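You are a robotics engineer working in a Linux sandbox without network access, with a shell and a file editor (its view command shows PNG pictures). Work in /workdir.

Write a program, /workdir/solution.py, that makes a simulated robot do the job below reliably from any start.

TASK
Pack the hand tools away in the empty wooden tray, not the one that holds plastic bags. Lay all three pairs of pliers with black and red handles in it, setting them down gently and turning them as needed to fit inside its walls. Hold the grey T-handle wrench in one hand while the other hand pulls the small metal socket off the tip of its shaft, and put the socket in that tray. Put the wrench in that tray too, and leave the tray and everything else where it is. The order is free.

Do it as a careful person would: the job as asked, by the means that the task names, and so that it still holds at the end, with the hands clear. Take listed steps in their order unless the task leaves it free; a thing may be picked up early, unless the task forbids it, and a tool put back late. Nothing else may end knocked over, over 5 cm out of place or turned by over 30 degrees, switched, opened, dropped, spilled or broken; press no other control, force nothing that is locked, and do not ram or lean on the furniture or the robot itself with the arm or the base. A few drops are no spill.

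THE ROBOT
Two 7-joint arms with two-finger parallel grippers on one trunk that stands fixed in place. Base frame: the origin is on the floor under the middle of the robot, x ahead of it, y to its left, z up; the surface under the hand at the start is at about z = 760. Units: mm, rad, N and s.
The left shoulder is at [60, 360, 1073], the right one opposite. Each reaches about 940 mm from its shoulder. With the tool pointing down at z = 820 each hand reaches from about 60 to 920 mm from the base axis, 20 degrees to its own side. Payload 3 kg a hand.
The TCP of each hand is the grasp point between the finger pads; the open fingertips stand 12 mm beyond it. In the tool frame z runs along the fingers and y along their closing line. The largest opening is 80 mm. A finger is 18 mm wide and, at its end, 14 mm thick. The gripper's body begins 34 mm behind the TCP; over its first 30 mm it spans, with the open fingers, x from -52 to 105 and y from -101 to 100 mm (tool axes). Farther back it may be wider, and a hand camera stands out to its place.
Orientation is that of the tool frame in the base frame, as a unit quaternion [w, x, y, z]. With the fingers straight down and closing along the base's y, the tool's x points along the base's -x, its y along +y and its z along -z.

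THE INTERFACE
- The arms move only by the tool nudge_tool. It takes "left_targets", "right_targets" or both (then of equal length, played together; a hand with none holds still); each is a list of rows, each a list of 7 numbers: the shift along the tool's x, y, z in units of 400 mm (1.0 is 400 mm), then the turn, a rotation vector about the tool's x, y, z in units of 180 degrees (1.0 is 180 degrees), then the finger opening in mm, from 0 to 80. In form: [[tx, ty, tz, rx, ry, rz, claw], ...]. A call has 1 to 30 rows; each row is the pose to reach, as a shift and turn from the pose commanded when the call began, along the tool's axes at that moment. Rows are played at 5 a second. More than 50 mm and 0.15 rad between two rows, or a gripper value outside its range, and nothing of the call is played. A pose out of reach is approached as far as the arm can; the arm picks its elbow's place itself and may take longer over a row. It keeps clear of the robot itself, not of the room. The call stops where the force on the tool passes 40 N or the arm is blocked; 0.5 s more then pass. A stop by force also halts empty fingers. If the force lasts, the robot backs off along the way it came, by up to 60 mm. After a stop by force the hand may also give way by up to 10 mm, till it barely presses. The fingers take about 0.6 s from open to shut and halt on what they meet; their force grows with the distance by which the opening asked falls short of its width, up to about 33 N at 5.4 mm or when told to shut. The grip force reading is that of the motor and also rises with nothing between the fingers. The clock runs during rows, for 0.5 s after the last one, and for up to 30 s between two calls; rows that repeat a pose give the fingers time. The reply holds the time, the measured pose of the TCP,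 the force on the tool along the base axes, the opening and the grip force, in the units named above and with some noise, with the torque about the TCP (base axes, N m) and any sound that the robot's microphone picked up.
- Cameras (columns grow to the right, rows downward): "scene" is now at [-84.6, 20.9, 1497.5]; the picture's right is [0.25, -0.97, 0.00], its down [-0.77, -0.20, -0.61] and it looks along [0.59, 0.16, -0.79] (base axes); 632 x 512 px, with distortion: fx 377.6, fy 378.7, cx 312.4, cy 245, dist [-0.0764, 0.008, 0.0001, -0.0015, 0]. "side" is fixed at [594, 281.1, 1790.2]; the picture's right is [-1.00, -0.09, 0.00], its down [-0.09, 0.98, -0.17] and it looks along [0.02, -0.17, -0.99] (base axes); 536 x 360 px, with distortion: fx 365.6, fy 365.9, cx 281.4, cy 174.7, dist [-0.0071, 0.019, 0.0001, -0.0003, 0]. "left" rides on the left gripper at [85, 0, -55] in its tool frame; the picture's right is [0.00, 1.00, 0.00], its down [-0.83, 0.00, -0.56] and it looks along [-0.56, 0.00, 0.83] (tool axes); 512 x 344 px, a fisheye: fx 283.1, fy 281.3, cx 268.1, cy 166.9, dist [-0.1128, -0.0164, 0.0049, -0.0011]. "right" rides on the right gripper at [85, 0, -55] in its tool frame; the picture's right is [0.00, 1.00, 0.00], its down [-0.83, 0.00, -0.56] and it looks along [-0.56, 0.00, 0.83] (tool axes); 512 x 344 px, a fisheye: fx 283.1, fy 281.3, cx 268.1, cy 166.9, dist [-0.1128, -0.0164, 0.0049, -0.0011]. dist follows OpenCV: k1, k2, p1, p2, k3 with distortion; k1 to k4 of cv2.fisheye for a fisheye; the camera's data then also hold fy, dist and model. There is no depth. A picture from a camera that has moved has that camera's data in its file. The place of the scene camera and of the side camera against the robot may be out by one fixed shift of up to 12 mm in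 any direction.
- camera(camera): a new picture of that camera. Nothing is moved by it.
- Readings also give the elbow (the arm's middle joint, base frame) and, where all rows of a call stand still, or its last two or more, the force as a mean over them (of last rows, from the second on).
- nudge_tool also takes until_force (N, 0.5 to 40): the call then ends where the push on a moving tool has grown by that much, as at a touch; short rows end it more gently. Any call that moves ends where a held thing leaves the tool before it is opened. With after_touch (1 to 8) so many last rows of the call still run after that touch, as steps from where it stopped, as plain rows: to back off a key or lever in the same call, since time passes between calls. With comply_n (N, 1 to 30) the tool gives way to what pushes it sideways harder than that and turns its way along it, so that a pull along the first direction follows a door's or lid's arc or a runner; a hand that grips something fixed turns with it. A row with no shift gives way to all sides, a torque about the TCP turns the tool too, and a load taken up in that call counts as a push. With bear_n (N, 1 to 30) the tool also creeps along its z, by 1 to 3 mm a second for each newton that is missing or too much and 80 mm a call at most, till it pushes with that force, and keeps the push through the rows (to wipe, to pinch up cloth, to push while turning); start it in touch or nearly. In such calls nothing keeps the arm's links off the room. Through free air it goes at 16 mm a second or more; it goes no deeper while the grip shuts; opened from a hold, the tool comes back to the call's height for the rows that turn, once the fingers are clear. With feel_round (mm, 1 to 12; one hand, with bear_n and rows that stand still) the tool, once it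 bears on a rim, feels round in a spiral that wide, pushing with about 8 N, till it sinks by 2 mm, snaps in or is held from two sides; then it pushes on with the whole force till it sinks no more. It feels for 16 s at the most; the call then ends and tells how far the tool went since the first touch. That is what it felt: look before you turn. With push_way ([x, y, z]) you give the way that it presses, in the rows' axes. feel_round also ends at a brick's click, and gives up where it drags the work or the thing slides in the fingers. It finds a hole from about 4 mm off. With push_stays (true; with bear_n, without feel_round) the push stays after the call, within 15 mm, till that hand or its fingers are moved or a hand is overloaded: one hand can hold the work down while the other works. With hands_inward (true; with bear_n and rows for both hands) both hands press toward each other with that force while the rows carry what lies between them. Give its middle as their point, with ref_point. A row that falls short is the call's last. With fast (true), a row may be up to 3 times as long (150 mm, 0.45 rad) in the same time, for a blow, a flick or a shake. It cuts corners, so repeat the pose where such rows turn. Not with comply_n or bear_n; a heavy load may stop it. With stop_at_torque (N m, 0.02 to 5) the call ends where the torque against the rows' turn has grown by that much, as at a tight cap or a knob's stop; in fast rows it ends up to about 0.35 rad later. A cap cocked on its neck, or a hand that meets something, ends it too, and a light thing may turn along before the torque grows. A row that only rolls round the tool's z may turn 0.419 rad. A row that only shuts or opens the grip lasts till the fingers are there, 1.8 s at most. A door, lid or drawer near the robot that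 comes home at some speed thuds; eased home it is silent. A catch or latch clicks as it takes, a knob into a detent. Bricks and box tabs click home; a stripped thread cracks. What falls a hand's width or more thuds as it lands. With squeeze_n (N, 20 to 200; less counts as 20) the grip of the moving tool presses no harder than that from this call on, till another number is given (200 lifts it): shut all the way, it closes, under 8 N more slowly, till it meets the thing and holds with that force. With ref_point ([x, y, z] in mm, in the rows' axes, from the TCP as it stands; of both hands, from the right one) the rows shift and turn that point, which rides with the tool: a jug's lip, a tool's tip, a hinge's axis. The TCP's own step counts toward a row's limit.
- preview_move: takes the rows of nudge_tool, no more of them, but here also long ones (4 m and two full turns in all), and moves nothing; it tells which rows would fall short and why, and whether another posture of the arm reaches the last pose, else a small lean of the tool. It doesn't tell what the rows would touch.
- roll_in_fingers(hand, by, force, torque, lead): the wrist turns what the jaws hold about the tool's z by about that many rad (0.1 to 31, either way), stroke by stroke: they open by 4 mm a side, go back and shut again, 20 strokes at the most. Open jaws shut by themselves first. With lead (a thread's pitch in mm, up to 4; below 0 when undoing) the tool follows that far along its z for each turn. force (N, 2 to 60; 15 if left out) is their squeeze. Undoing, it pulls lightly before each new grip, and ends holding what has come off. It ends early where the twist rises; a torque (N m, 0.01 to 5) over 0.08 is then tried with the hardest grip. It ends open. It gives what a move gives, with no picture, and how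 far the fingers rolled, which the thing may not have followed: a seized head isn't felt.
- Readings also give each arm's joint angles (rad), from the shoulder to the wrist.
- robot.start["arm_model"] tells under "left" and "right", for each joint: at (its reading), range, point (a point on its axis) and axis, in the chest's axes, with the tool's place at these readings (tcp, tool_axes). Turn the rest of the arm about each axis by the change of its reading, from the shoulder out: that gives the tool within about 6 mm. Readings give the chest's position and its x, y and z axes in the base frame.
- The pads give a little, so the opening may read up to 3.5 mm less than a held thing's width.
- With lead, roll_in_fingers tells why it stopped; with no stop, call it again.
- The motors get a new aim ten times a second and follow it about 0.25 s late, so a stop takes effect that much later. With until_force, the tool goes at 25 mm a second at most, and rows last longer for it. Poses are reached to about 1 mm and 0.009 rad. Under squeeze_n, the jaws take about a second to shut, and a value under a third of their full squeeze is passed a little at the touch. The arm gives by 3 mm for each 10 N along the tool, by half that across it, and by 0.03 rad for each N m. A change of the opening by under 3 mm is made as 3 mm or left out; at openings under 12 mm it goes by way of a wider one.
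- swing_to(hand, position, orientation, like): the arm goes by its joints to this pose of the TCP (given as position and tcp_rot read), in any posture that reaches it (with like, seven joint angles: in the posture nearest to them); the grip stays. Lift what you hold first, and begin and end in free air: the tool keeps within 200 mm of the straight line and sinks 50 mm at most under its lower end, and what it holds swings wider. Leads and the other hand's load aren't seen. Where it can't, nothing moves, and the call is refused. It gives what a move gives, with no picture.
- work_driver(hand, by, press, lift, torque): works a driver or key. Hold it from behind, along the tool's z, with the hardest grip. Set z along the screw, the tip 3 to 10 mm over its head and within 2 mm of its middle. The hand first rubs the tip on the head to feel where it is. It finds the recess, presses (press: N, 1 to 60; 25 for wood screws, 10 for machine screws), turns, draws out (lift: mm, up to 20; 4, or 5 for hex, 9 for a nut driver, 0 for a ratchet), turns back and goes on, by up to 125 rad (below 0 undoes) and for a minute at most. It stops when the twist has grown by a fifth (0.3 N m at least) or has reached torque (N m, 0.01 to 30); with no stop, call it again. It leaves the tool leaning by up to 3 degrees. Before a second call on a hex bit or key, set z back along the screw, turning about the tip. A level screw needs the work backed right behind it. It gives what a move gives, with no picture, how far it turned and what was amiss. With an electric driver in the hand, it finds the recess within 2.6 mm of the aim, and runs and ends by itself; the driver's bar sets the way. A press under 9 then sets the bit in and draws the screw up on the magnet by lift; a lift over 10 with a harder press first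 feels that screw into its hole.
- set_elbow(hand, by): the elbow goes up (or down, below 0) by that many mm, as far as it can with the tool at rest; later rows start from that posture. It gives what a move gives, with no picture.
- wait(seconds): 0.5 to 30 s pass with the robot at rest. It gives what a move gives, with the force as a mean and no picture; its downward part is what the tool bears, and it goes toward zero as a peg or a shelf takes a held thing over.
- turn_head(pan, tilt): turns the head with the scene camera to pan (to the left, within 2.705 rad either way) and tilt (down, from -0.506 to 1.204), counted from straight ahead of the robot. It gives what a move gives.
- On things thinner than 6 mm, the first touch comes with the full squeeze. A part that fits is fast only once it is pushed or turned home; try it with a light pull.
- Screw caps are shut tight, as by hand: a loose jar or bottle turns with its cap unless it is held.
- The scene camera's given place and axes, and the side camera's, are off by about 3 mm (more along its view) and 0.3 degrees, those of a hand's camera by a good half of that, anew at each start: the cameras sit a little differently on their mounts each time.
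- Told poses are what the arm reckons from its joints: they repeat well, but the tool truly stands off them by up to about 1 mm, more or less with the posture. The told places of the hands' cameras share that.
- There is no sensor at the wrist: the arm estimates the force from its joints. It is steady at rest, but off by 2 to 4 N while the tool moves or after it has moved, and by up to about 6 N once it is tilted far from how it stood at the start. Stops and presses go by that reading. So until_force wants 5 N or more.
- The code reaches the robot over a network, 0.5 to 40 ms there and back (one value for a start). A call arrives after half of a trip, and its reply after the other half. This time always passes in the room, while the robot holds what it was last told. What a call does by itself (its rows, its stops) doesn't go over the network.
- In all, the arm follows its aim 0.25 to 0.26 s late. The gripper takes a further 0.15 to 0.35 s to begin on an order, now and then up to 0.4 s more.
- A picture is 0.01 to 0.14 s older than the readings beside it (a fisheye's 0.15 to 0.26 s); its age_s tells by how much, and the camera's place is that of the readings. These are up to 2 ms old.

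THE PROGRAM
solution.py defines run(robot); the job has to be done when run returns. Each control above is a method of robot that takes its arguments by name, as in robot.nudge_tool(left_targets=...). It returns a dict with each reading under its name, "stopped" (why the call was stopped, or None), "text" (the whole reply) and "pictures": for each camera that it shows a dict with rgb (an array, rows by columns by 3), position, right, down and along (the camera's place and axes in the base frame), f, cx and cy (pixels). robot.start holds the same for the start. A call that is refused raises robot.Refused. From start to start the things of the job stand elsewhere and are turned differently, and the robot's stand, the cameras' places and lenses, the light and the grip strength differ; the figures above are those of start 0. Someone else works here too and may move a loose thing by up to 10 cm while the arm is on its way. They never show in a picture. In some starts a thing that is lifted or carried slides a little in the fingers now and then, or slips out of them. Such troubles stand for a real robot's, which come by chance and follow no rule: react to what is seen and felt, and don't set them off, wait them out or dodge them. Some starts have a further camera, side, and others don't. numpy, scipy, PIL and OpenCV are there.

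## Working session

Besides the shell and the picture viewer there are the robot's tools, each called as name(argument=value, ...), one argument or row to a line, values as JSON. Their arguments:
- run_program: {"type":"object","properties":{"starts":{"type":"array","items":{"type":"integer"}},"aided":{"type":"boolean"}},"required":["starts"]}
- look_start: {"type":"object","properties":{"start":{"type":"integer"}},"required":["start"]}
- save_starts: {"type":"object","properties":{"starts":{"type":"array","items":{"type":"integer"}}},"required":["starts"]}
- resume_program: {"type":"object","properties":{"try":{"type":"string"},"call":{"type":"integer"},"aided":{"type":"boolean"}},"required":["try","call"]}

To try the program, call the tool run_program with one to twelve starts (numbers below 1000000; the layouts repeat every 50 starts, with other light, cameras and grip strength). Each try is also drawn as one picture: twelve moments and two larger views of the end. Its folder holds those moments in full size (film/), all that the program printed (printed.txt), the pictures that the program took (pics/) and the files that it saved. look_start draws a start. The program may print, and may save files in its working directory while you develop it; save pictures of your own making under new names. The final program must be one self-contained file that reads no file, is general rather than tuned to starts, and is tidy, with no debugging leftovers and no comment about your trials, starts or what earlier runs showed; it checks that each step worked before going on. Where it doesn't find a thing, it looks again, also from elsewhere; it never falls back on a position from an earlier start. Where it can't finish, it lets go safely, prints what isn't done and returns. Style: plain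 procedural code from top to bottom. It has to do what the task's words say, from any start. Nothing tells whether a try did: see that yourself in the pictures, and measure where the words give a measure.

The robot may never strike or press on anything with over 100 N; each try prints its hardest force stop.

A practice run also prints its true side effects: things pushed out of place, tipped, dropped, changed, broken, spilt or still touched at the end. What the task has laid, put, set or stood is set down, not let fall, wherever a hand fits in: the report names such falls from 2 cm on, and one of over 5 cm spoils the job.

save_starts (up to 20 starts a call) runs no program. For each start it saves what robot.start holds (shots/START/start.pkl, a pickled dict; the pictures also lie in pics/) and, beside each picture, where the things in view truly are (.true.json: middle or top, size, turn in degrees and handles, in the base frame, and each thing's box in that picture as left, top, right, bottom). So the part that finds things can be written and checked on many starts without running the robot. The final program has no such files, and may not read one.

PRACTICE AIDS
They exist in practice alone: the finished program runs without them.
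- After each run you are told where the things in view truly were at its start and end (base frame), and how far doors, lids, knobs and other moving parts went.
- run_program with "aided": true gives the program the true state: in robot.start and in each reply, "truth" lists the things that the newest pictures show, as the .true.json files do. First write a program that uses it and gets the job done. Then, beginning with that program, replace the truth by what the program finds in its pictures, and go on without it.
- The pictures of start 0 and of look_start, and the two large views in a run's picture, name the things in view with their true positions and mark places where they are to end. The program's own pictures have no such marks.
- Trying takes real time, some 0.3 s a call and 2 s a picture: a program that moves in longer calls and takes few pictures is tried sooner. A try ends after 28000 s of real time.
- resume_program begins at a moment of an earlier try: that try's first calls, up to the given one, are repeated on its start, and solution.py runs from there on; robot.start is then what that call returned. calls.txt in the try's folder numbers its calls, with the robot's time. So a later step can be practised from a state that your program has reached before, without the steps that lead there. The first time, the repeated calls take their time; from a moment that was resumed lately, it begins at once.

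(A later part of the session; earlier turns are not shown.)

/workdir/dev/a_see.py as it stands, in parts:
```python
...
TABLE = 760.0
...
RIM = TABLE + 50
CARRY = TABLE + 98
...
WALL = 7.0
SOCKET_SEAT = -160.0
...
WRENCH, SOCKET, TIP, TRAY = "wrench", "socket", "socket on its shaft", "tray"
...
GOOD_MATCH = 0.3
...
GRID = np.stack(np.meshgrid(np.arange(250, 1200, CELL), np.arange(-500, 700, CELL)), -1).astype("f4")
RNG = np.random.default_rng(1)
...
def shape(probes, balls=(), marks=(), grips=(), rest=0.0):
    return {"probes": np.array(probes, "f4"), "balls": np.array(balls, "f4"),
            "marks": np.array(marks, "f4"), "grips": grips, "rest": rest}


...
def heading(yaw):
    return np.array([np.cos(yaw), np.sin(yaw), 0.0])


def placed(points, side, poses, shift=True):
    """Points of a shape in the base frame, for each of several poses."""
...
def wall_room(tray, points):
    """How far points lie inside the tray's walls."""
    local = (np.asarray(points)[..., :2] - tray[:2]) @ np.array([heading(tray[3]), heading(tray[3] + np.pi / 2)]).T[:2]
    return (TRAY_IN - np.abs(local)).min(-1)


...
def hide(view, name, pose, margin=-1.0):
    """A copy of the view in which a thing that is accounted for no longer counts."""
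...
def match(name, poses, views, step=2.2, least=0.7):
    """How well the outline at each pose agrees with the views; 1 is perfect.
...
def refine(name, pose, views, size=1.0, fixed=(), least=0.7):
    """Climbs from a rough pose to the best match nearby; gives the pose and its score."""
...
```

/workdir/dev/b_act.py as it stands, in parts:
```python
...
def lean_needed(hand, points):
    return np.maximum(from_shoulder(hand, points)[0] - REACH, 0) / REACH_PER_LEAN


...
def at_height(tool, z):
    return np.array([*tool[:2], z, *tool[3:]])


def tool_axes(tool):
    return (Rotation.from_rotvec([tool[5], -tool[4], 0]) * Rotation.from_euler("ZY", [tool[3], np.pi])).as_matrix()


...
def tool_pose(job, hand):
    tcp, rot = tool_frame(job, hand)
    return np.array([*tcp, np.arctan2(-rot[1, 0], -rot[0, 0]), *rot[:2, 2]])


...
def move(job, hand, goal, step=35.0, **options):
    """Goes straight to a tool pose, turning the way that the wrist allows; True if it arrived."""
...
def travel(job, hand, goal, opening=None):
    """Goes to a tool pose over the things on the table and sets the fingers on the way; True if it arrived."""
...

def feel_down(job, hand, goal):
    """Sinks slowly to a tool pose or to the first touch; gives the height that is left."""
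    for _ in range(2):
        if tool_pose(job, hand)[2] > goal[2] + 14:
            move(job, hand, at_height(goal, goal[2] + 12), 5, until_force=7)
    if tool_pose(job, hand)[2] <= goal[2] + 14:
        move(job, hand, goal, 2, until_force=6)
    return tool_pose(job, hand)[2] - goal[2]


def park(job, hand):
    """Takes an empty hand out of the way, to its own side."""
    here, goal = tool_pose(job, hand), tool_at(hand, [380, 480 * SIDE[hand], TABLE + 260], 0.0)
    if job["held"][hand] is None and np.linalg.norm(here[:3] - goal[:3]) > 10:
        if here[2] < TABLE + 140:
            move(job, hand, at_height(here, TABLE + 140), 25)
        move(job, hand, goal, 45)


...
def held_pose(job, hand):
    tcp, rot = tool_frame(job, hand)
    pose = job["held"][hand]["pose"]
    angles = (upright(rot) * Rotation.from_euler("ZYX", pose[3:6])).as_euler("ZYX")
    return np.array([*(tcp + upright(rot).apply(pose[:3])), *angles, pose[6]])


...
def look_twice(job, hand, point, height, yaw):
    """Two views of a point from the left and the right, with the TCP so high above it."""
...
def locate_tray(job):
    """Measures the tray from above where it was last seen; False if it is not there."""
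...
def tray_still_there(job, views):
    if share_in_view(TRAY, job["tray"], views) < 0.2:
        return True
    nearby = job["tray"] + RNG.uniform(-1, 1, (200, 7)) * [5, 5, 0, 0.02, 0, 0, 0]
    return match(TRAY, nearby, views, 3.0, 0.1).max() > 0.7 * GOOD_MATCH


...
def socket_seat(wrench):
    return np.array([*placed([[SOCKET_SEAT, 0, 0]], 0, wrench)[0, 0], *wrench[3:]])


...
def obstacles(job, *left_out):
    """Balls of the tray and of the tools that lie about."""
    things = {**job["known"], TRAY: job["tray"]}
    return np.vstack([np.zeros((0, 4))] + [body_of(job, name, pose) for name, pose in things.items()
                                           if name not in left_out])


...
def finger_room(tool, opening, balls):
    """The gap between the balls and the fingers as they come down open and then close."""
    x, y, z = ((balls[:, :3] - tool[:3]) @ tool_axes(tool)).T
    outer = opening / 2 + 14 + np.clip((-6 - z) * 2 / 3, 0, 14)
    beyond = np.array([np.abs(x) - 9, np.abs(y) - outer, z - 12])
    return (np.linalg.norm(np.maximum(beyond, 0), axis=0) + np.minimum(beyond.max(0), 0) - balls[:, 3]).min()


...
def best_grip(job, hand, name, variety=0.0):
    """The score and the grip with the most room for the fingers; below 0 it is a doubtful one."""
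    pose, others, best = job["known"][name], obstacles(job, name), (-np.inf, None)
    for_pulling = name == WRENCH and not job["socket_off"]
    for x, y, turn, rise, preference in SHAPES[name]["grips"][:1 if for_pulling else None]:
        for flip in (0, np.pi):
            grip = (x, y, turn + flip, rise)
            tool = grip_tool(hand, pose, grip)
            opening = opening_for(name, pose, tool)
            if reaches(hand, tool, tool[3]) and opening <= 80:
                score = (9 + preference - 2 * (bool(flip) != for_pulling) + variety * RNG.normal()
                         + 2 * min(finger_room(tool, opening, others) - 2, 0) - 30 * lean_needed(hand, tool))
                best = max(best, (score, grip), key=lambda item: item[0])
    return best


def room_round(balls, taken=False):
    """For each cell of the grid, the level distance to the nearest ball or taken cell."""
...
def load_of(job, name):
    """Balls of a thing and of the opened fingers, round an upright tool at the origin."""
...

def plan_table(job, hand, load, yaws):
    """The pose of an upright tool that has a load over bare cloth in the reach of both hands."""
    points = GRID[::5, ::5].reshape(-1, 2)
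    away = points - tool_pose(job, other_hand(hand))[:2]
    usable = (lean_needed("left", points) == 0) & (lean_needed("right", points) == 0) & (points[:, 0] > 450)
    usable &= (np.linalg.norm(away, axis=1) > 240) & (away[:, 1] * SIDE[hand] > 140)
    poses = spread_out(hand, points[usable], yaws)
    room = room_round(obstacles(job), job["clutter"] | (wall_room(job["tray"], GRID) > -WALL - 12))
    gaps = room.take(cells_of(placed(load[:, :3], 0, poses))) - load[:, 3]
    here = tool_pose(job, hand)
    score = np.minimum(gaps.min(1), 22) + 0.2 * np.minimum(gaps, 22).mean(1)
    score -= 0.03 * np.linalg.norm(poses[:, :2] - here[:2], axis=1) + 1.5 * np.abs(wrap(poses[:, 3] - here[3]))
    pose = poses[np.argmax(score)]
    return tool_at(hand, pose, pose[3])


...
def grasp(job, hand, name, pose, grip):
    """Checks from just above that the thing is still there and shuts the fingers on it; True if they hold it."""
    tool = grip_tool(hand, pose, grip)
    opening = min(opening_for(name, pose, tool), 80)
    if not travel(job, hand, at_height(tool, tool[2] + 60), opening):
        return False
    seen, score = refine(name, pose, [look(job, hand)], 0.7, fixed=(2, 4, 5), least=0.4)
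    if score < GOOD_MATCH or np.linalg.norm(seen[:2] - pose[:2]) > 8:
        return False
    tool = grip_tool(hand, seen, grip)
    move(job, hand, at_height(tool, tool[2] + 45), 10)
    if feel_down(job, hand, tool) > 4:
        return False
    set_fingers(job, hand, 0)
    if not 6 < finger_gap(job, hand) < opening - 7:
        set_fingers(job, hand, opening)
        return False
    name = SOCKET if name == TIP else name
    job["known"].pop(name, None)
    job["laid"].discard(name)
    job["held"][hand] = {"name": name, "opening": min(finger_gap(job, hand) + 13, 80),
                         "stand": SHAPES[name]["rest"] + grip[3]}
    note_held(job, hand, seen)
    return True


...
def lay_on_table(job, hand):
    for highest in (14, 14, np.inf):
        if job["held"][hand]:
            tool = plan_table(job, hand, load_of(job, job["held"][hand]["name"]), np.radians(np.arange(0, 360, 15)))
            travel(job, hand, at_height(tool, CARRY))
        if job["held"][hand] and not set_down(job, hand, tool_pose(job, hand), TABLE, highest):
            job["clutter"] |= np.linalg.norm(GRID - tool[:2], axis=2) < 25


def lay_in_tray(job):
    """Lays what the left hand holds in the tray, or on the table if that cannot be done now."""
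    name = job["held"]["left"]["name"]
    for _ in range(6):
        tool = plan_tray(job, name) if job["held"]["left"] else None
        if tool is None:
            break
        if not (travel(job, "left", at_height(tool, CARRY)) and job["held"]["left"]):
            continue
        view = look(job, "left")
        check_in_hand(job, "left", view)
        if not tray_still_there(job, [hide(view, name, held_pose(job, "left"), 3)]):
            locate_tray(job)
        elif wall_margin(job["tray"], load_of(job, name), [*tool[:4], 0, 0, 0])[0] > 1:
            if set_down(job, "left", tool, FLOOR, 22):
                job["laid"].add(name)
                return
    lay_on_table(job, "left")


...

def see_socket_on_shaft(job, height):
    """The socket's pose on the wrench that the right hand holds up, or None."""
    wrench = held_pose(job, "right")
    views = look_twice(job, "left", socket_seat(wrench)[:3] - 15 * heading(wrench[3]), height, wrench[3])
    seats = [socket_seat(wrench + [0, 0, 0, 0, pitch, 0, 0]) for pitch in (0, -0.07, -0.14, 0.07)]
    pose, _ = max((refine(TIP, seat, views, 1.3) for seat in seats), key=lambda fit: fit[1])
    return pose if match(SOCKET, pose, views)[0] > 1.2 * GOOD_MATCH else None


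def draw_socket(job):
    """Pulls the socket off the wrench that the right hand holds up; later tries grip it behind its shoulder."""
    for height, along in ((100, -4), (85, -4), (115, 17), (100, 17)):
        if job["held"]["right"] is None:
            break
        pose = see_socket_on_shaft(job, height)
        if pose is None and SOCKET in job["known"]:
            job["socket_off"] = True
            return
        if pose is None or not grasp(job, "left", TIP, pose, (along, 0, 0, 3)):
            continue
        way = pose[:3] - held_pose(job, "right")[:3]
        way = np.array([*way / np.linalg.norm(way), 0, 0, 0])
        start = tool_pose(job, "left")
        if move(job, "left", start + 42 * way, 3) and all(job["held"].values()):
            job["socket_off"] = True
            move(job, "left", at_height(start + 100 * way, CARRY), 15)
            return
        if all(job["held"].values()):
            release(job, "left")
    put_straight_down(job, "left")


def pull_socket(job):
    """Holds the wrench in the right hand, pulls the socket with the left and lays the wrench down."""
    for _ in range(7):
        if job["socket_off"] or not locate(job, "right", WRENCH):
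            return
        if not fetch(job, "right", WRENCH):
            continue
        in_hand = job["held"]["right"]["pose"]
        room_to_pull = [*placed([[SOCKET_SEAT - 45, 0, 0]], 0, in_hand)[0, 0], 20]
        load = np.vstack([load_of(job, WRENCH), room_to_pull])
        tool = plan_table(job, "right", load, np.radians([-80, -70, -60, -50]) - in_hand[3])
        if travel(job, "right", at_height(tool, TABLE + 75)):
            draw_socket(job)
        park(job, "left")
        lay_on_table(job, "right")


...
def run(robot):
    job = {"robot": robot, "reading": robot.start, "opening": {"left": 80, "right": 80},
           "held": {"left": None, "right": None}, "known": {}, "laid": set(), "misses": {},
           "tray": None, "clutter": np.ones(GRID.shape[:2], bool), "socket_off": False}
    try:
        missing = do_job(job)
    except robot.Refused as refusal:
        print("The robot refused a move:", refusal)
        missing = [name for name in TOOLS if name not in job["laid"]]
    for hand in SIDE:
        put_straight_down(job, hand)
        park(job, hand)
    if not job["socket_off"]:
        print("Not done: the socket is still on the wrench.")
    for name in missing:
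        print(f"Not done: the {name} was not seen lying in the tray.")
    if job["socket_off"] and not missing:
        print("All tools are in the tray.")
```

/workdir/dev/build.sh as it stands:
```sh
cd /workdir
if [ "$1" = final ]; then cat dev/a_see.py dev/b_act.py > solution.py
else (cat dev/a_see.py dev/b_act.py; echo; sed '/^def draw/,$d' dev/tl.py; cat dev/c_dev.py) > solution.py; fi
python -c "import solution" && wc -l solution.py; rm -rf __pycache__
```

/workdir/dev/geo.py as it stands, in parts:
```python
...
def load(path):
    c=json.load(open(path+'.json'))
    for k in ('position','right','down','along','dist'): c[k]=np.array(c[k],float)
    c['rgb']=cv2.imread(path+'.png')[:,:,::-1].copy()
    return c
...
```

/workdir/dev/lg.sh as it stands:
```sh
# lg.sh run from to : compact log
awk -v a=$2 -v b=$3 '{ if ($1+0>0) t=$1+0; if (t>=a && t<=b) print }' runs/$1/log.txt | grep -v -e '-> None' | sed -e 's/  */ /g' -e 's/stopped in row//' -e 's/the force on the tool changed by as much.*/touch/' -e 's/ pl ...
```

resume_program(
  try="011_start19",
  call=191,
)

```text
start 19: the program ran to its end; ended at 320 s after 63 calls; force stops 0; side effects: t wrench is still touched; picture: runs/012_start19/film.png
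truly, at the start (base frame, mm): long-nose pliers middle [744.0, -90.0, 782.0], turned -5.0 degrees; large wooden tray top [709.0, 246.0, 764.0], turned 154.0 degrees; flat-nose pliers middle [745.0, -79.0, 767.0], turned 0.0 degrees; small end pliers middle [707.0, -124.0, 767.0], turned 11.0 degrees; t-handle wrench middle [661.0, -17.0, 772.0], turned -80.0 degrees; large wooden tray middle [709.0, 246.0, 785.0], turned 154.0 degrees; buffing pad middle [510.0, 230.0, 775.0], turned -80.0 degrees; electric guitar middle [485.0, -507.0, 812.0], turned -118.0 degrees; neck volume shaft middle [416.0, -207.0, 815.0], turned to 0.0 degrees (shut 0.0, open 300.0); small end pliers handle middle [698.0, -112.0, 767.0], turned to 0.0 degrees (shut 0.0, open 32.0); pickup switch middle [396.0, -234.0, 821.0], turned to -0.0 degrees (shut -20.0, open 20.0); bridge volume shaft middle [413.0, -168.0, 813.0], turned to 0.0 degrees (shut 0.0, open 300.0); long-nose pliers handle middle [727.0, -63.0, 782.0], turned to -0.0 degrees (shut 0.0, open 32.0); fretboard balm tin lid middle [510.0, 120.0, 780.0], turned -90.0 degrees; steel rule middle [729.0, -354.0, 760.0], turned -117.0 degrees; drill direction switch middle [847.0, -480.0, 928.0], slid to -4.0 (shut -4.0, open 4.0)
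truly, at the end (base frame, mm): long-nose pliers middle [667.0, 148.0, 771.0], turned -25.0 degrees; large wooden tray top [709.0, 246.0, 764.0], turned 154.0 degrees; flat-nose pliers middle [708.0, 248.0, 771.0], turned -146.0 degrees; small end pliers middle [696.0, 293.0, 771.0], turned 34.0 degrees; t-handle wrench middle [670.0, -32.0, 833.0], turned -141.0 degrees; large wooden tray middle [709.0, 246.0, 785.0], turned 154.0 degrees; empty plastic bag middle [803.0, -167.0, 764.0], its own corners [[837.0, -63.0, 766.0], [713.0, -224.0, 766.0], [776.0, -270.0, 760.0], [895.0, -118.0, 769.0]], 91% lying open; nut socket middle [599.0, 54.0, 830.0], turned -141.0 degrees; masking tape roll middle [916.0, -50.0, 772.0], turned -90.0 degrees; long-nose pliers handle middle [661.0, 179.0, 771.0], turned to 0.0 degrees (shut 0.0, open 32.0); rag middle [805.0, -309.0, 769.0], its own corners [[825.0, -338.0, 774.0], [753.0, -274.0, 773.0], [819.0, -368.0, 782.0], [870.0, -289.0, 761.0]], 40% lying open; fretboard balm tin lid middle [510.0, 120.0, 780.0], turned -90.0 degrees; fretboard balm tin middle [510.0, 120.0, 771.0], turned -90.0 degrees; bagged spare bridge middle [950.0, -199.0, 775.0]; spare bridge middle [950.0, -200.0, 770.0], turned -89.0 degrees; guitar pick middle [434.0, 22.0, 761.0], turned -10.0 degrees
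truly, parts that move: neck volume shaft turns from 0 (shut) to 300 (open) degrees: 0 at the start, 0 to 0 on the way, 0 at the end; small end pliers handle turns from 0 (shut) to 32 (open) degrees: 0 at the start, 0 to 0 on the way, 0 at the end; pickup switch turns from -20 (shut) to 20 (open) degrees: -0 at the start, -0 to -0 on the way, -0 at the end; bridge volume shaft turns from 0 (shut) to 300 (open) degrees: 0 at the start, 0 to 0 on the way, 0 at the end; long-nose pliers handle turns from 0 (shut) to 32 (open) degrees: -0 at the start, -0 to -0 on the way, 0 at the end; drill direction switch slides from -4 (shut) to 4 (open) mm: -4 at the start, -4 to -4 on the way, -4 at the end; bridge tone shaft turns from 0 (shut) to 300 (open) degrees: 0 at the start, 0 to 0 on the way, 0 at the end; neck tone shaft turns from 0 (shut) to 300 (open) degrees: 0 at the start, 0 to 0 on the way, 0 at the end
```

```bash
cd /workdir && cut -c1-900 runs/012_start19/log.txt; python - <<'EOF'
import pickle,glob,re
for f in sorted(glob.glob('runs/012_start19/p*_*.pkl')):
    print(f[17:],[(d,''.join(re.findall(r'[Rr]ow (\d)',t))) for d,t in pickle.load(open(f,'rb'))])
EOF
```

```text
{'left_position': [379.7, 479.3, 1019.9], 'left_joint angles': [-0.229, -0.595, -0.131, 2.775, -0.089, 0.962, -0.284], 'left_elbow': [-49.1, 346.0, 1381.2], 'right_position': [699.9, -70.3, 835.6], 'right_joint angles': [0.585, 0.773, -0.194, 1.56, 0.19, 0.827, -1.948], 'right_elbow': [301.0, -218.9, 1242.9], "right joints allow a turn about the tool's z of": [4.363, -2.094], 'chest position': [-0.0, 0.2, 1073.0]}
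{'stopped': None, 'text': 'left hand would fall short: row 6 (row 6: the arm would meet the other arm; short by 50.0 mm and 0.0 rad; another posture of the arm reaches the last pose)', 'left hand would fall short': 'row 6 (row 6: the arm would meet the other arm; short by 50.0 mm and 0.0 rad; another posture of the arm reaches the last pose)'}
{'stopped': None, 'text': 'left hand would fall short: row 3, 4, 5, 6 (row 3: the arm would meet the other arm; short by 46.0 mm and 0.0 rad; no clear posture reaches the last pose from here; it does with the tool turned by [-0.175, 0.192, 0.0] rad about the base axes)', 'left hand would fall short': 'row 3, 4, 5, 6 (row 3: the arm would meet the other arm; short by 46.0 mm and 0.0 rad; no clear posture reaches the last pose from here; it does with the tool turned by [-0.175, 0.192, 0.0] rad about the base axes)'}
p520_0.pkl [(60, ''), (70, ''), (80, ''), (90, ''), (100, ''), (110, ''), (120, ''), (130, '33'), (140, '33')]
p520_280.pkl [(60, ''), (70, ''), (80, ''), (90, ''), (100, ''), (110, ''), (120, ''), (130, ''), (140, '')]
p600_-110.pkl [(60, ''), (70, ''), (80, ''), (90, ''), (100, ''), (110, '33'), (120, '33'), (130, '33'), (140, '33')]
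p600_0.pkl [(60, ''), (70, ''), (80, ''), (90, ''), (100, ''), (110, ''), (120, '33'), (130, '33'), (140, '33')]
p620_150.pkl [(60, ''), (70, ''), (80, ''), (90, ''), (100, ''), (110, ''), (120, ''), (130, '33'), (140, '33')]
p700_-70.pkl [(60, '66'), (70, '66'), (80, ''), (90, ''), (100, ''), (110, '33'), (120, '33'), (130, '33'), (140, '33')]
p700_0.pkl [(60, ''), (70, ''), (80, ''), (90, ''), (100, ''), (110, ''), (120, '33'), (130, '33'), (140, '33')]
```

```bash
cd /workdir && grep -n -i -e 'force' -e 'left the tool' -e 'False' -e 'SHORT' -e 'NONE' runs/011_start{11,20,22}/log.txt | grep -v -e 'changed by as much' -e '-> None' | cut -c10-200; grep '> ' runs/011_start11/log.txt | grep -v -e '->' | cut -c1-90
```

```text
start11/log.txt:76: 159.2     nudge left [669 51 852.3|0 -0 -0] F [0.3, -0.3, 0.0] gap 0.0 26.7 stopped in row 7 (left hand): the held thing left the tool; the commanded pose is now the 
start11/log.txt:83: 172.1     nudge left [681 54 776.1|-0 -0 -0] F [0.6, 0.3, 0.8] gap 30.1 0.1 stopped in row 7 (left hand): the force on the tool passed its limit at 40 N (the readings
start11/log.txt:110: 223.2     nudge right [730 -112 858.2|11 0 0] F [-2.2, -0.5, -1.0] gap 0.0 25.8 stopped in row 8 (right hand): the held thing left the tool; the commanded pose is now the
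start22/log.txt:73: 138.7   grasp -> False
start22/log.txt:142: 283.6     SHORT left [568 131 936.8|-60 0 -0] [564 140 938.5|-59 0 0] [0.237, 0.187, 0.178, 2.203, -0.047, 0.756, -0.578]
start22/log.txt:160: 322.3   tray_still_there  (view) -> False
start22/log.txt:189: 368.2   tray_still_there  (view) -> False
start22/log.txt:193: 380.1   tray_still_there  (view) -> False
start22/log.txt:197: 392.0   tray_still_there  (view) -> False
   0.0 > survey  (long-nose pliers flat-nose pliers small pliers wrench) 660
  20.4 > pack  long-nose pliers
  30.9 > grasp  right long-nose pliers [758 -77 782.4|-5 0 0 2] (2 0 0 7.50)
  43.6 > lay_on_table  right
  64.5 > grasp  left long-nose pliers [658 50 767.4|0 0 0 1] (2 0 0 7.50)
  77.2 > lay_in_tray 
 103.9 > pack  flat-nose pliers
 113.6 > grasp  right flat-nose pliers [773 -68 767.4|-0 0 0 1] (2 0 0 7.50)
 126.0 > lay_on_table  right
 147.6 > grasp  left flat-nose pliers [666 50 767.4|0 0 0 1] (2 0 0 7.50)
 163.2 > grasp  left flat-nose pliers [678 54 767.4|-0 0 0 0] (2 0 0 7.50)
 175.6 > lay_in_tray 
 201.8 > pack  small pliers
 211.2 > grasp  right small pliers [729 -113 767.4|11 0 0 0] (2 0 0 7.50)
 237.9 > grasp  right small pliers [756 -98 767.4|7 0 0 0] (2 0 0 7.50)
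 252.1 > lay_on_table  right
 273.7 > grasp  left small pliers [697 -90 767.4|330 0 0 0] (2 0 0 7.50)
 285.6 > lay_in_tray 
 307.9 > pull_socket 
 318.1 > grasp  right wrench [708 -6 772.9|9 -4 -1 0] (-1 0 3.14 1.50)
 338.5 > draw_socket 
 342.8 > grasp  left socket on its shaft [599 131 825.2|-61 -5 -1 0] (-4 0 0 3)
 356.4 > lay_on_table  right
 372.9 > lay_in_tray 
 386.6 > pack  socket
 391.3 > pack  wrench
 396.1 > grasp  left wrench [680 -10 772.4|300 -3 0 0] (-1 0 0 1.50)
 408.4 > lay_in_tray 
 429.6 > not_in_tray 
```

```bash
cd /workdir && sh dev/lg.sh 011_start11 150 176; sed -n 83p runs/011_start11/log.txt; awk '$2>165 && $2<176' runs/011_start11/calls.txt
```

```text
 151.0 fit flat-n [23] 0.93 [666 50 767.4|0 0 0 1] -> [667 50 767.4|0 0 0 1] err [0.2 -0.5 0.4] y-1 p0 r0 o1
 156.3 feel_down left [669 50 774.9|0 0 -0] -> 1.00
 157.4 nudge left [669 51 776.1|-0 0 0] F [-0.1, 0.6, 3.7] gap 15.6 33.2 
 157.4 grasp -> True
 159.2 nudge left [669 51 852.3|0 -0 -0] F [0.3, -0.3, 0.0] gap 0.0 26.7  7 (left hand): the held thing left the tool; the commanded pose is now the 
 163.2 find [24, 25] missing [] 
 flat-n 0.86 [678 54 767.4|-0 0 0 0] err [-0.7 -1.1 0.4] y-0 p0 r0 o0 
 wrench 0.69 [709 -10 773.4|12 -4 1 0] err [0.2 -1.0 -0.1] y2 p-4 r1 o0 
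 small 0.58 [729 -119 767.4|9 0 0 1] err [-0.1 -4.3 0.4] y-2 p0 r0 o1
 163.2 > grasp left flat-nose [678 54 767.4|-0 0 0 0] (2 0 0 7.50)
 167.0 fit flat-n [26] 0.93 [678 54 767.4|-0 0 0 0] -> [680 54 767.4|-0 0 0 1] err [0.5 -1.0 0.4] y-0 p0 r0 o1
 172.1 nudge left [681 54 776.1|-0 -0 -0] F [0.6, 0.3, 0.8] gap 30.1 0.1  7 (left hand): the force on the tool passed its limit at 40 N (the readings
 172.1 feel_down left [682 54 774.9|-0 0 -0] -> 1.20
 173.5 nudge left [681 54 776.2|-0 -0 -0] F [0.6, -0.3, -0.6] gap 15.6 34.3 
 173.5 grasp -> True
 175.6 fit flat-n [27] 0.90 [679 54 849.1|-0 0 -0 1] -> [678 54 849.1|-0 1 -0 2] err [0.0 -0.3 0.1] y1 p1 r-0 o2
 175.6 > lay_in_tray 
 175.6 plan_tray flat-nose -> [802 196 0.0|523 0 -0] cpu 1.7
 172.1     nudge left [681 54 776.1|-0 -0 -0] F [0.6, 0.3, 0.8] gap 30.1 0.1 stopped in row 7 (left hand): the force on the tool passed its limit at 40 N (the readings
100 165.8 s nudge_tool
101 167.0 s nudge_tool
102 167.0 s camera
103 168.1 s nudge_tool
104 170.3 s nudge_tool
105 172.1 s nudge_tool
106 173.5 s nudge_tool
107 175.6 s nudge_tool
108 175.6 s camera
```

```bash
cd /workdir && cat > dev/ed.py <<'EOF'
def sub(s,old,new):
    assert s.count(old)==1,(s.count(old),old)
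    return s.replace(old,new)
def between(s,a,b,new):
    i=s.index(a); j=s.index(b,i); return s[:i]+new+s[j:]
EOF
python - <<'EOF'
exec(open('dev/ed.py').read())
s=open('dev/b_act.py').read()
s=between(s,"def feel_down(","def park(",'''def rim_in_the_way(job, tool):
    """How far a tool pose has to be raised to keep the gripper's body off the tray's rim."""
    body = tool[:3] + np.array([[x, y, -34] for x in (-25, 0, 25) for y in range(-104, 105, 13)]) @ tool_axes(tool).T
    over_wall = np.abs(wall_room(job["tray"], body) + WALL / 2) < WALL / 2 + 7
    return (RIM + 1 - body[over_wall, 2]).max(initial=0)


def feel_down(job, hand, goal):
    """Sinks slowly to a tool pose or to the first touch; gives the height that is left."""
    lowest = at_height(goal, goal[2] + rim_in_the_way(job, goal))
    for _ in range(2):
        if tool_pose(job, hand)[2] > lowest[2] + 12:
            move(job, hand, at_height(goal, lowest[2] + 10), 3.5, until_force=7)
    if tool_pose(job, hand)[2] <= lowest[2] + 12:
        move(job, hand, lowest, 1.5, until_force=6)
    return tool_pose(job, hand)[2] - goal[2]


''')
s=sub(s,'''    move(job, hand, at_height(tool, tool[2] + 45), 10)
    if feel_down(job, hand, tool) > 4:
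''','''    if not move(job, hand, at_height(tool, tool[2] + 56), 10) or feel_down(job, hand, tool) > 5:
''')
s=sub(s,'''                score = (9 + preference - 2 * (bool(flip) != for_pulling) + variety * RNG.normal()
                         + 2 * min(finger_room(tool, opening, others) - 2, 0) - 30 * lean_needed(hand, tool))
''','''                room = min(finger_room(tool, opening, others) - 2, 3 - rim_in_the_way(job, tool), 0)
                score = (9 + preference - 2 * (bool(flip) != for_pulling) + variety * RNG.normal()
                         + 2 * room - 30 * lean_needed(hand, tool))
''')
s=sub(s,'''    name = job["held"]["left"]["name"]
    for _ in range(6):''','''    name, tray_measured = job["held"]["left"]["name"], False
    for _ in range(6):''')
s=sub(s,'''        if not tray_still_there(job, [hide(view, name, held_pose(job, "left"), 3)]):
            locate_tray(job)
''','''        if not (tray_measured or tray_still_there(job, [hide(view, name, held_pose(job, "left"), 3)])):
            tray_measured = locate_tray(job)
''')
s=between(s,"def see_socket_on_shaft(","def draw_socket(",'''def socket_on_shaft(wrench, views):
    """The socket's pose on a wrench that is held up, or None."""
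    seats = [socket_seat(wrench + [0, 0, 0, 0, pitch, 0, 0]) for pitch in (0, -0.07, -0.14, 0.07)]
    pose, _ = max((refine(TIP, seat, views, 1.3) for seat in seats), key=lambda fit: fit[1])
    return pose if match(SOCKET, pose, views)[0] > 1.2 * GOOD_MATCH else None


''')
s=sub(s,'''        pose = see_socket_on_shaft(job, height)
''','''        wrench = held_pose(job, "right")
        views = look_twice(job, "left", socket_seat(wrench)[:3] - 15 * heading(wrench[3]), height, wrench[3])
        if job["held"]["right"] is None or np.linalg.norm(views[0]["eye"] - views[1]["eye"]) < 25:
            break
        pose = socket_on_shaft(wrench, views)
''')
s=sub(s,'way = pose[:3] - held_pose(job, "right")[:3]','way = pose[:3] - wrench[:3]')
s=sub(s,'''        in_hand = job["held"]["right"]["pose"]
        room_to_pull = [*placed([[SOCKET_SEAT - 45, 0, 0]], 0, in_hand)[0, 0], 20]
        load = np.vstack([load_of(job, WRENCH), room_to_pull])
        tool = plan_table(job, "right", load, np.radians([-80, -70, -60, -50]) - in_hand[3])
        if travel(job, "right", at_height(tool, TABLE + 75)):
            draw_socket(job)
''','''        shaft_to_the_left = np.radians([-97, -90, -83, -76]) - job["held"]["right"]["pose"][3]
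        tool = plan_table(job, "right", load_of(job, WRENCH), shaft_to_the_left)
        if travel(job, "right", at_height(tool, CARRY)):
            draw_socket(job)
        if not job["socket_off"]:
            avoid_place(job, tool)
''')
s=sub(s,'''            job["clutter"] |= np.linalg.norm(GRID - tool[:2], axis=2) < 25
''','''            avoid_place(job, tool)
''')
s=sub(s,'''def plan_table(''','''def avoid_place(job, point):
    job["avoided"] |= np.linalg.norm(GRID - point[:2], axis=2) < 25


def plan_table(''')
s=sub(s,'''room_round(obstacles(job), job["clutter"] | (wall_room(job["tray"], GRID) > -WALL - 12))''','''room_round(obstacles(job), job["clutter"] | job["avoided"] | (wall_room(job["tray"], GRID) > -WALL - 12))''')
s=sub(s,'''           "tray": None, "clutter": np.ones(GRID.shape[:2], bool), "socket_off": False}''','''           "tray": None, "socket_off": False,
           "clutter": np.ones(GRID.shape[:2], bool), "avoided": np.zeros(GRID.shape[:2], bool)}''')
open('dev/b_act.py','w').write(s)
EOF
sh dev/build.sh
```

```text
1248 solution.py
```

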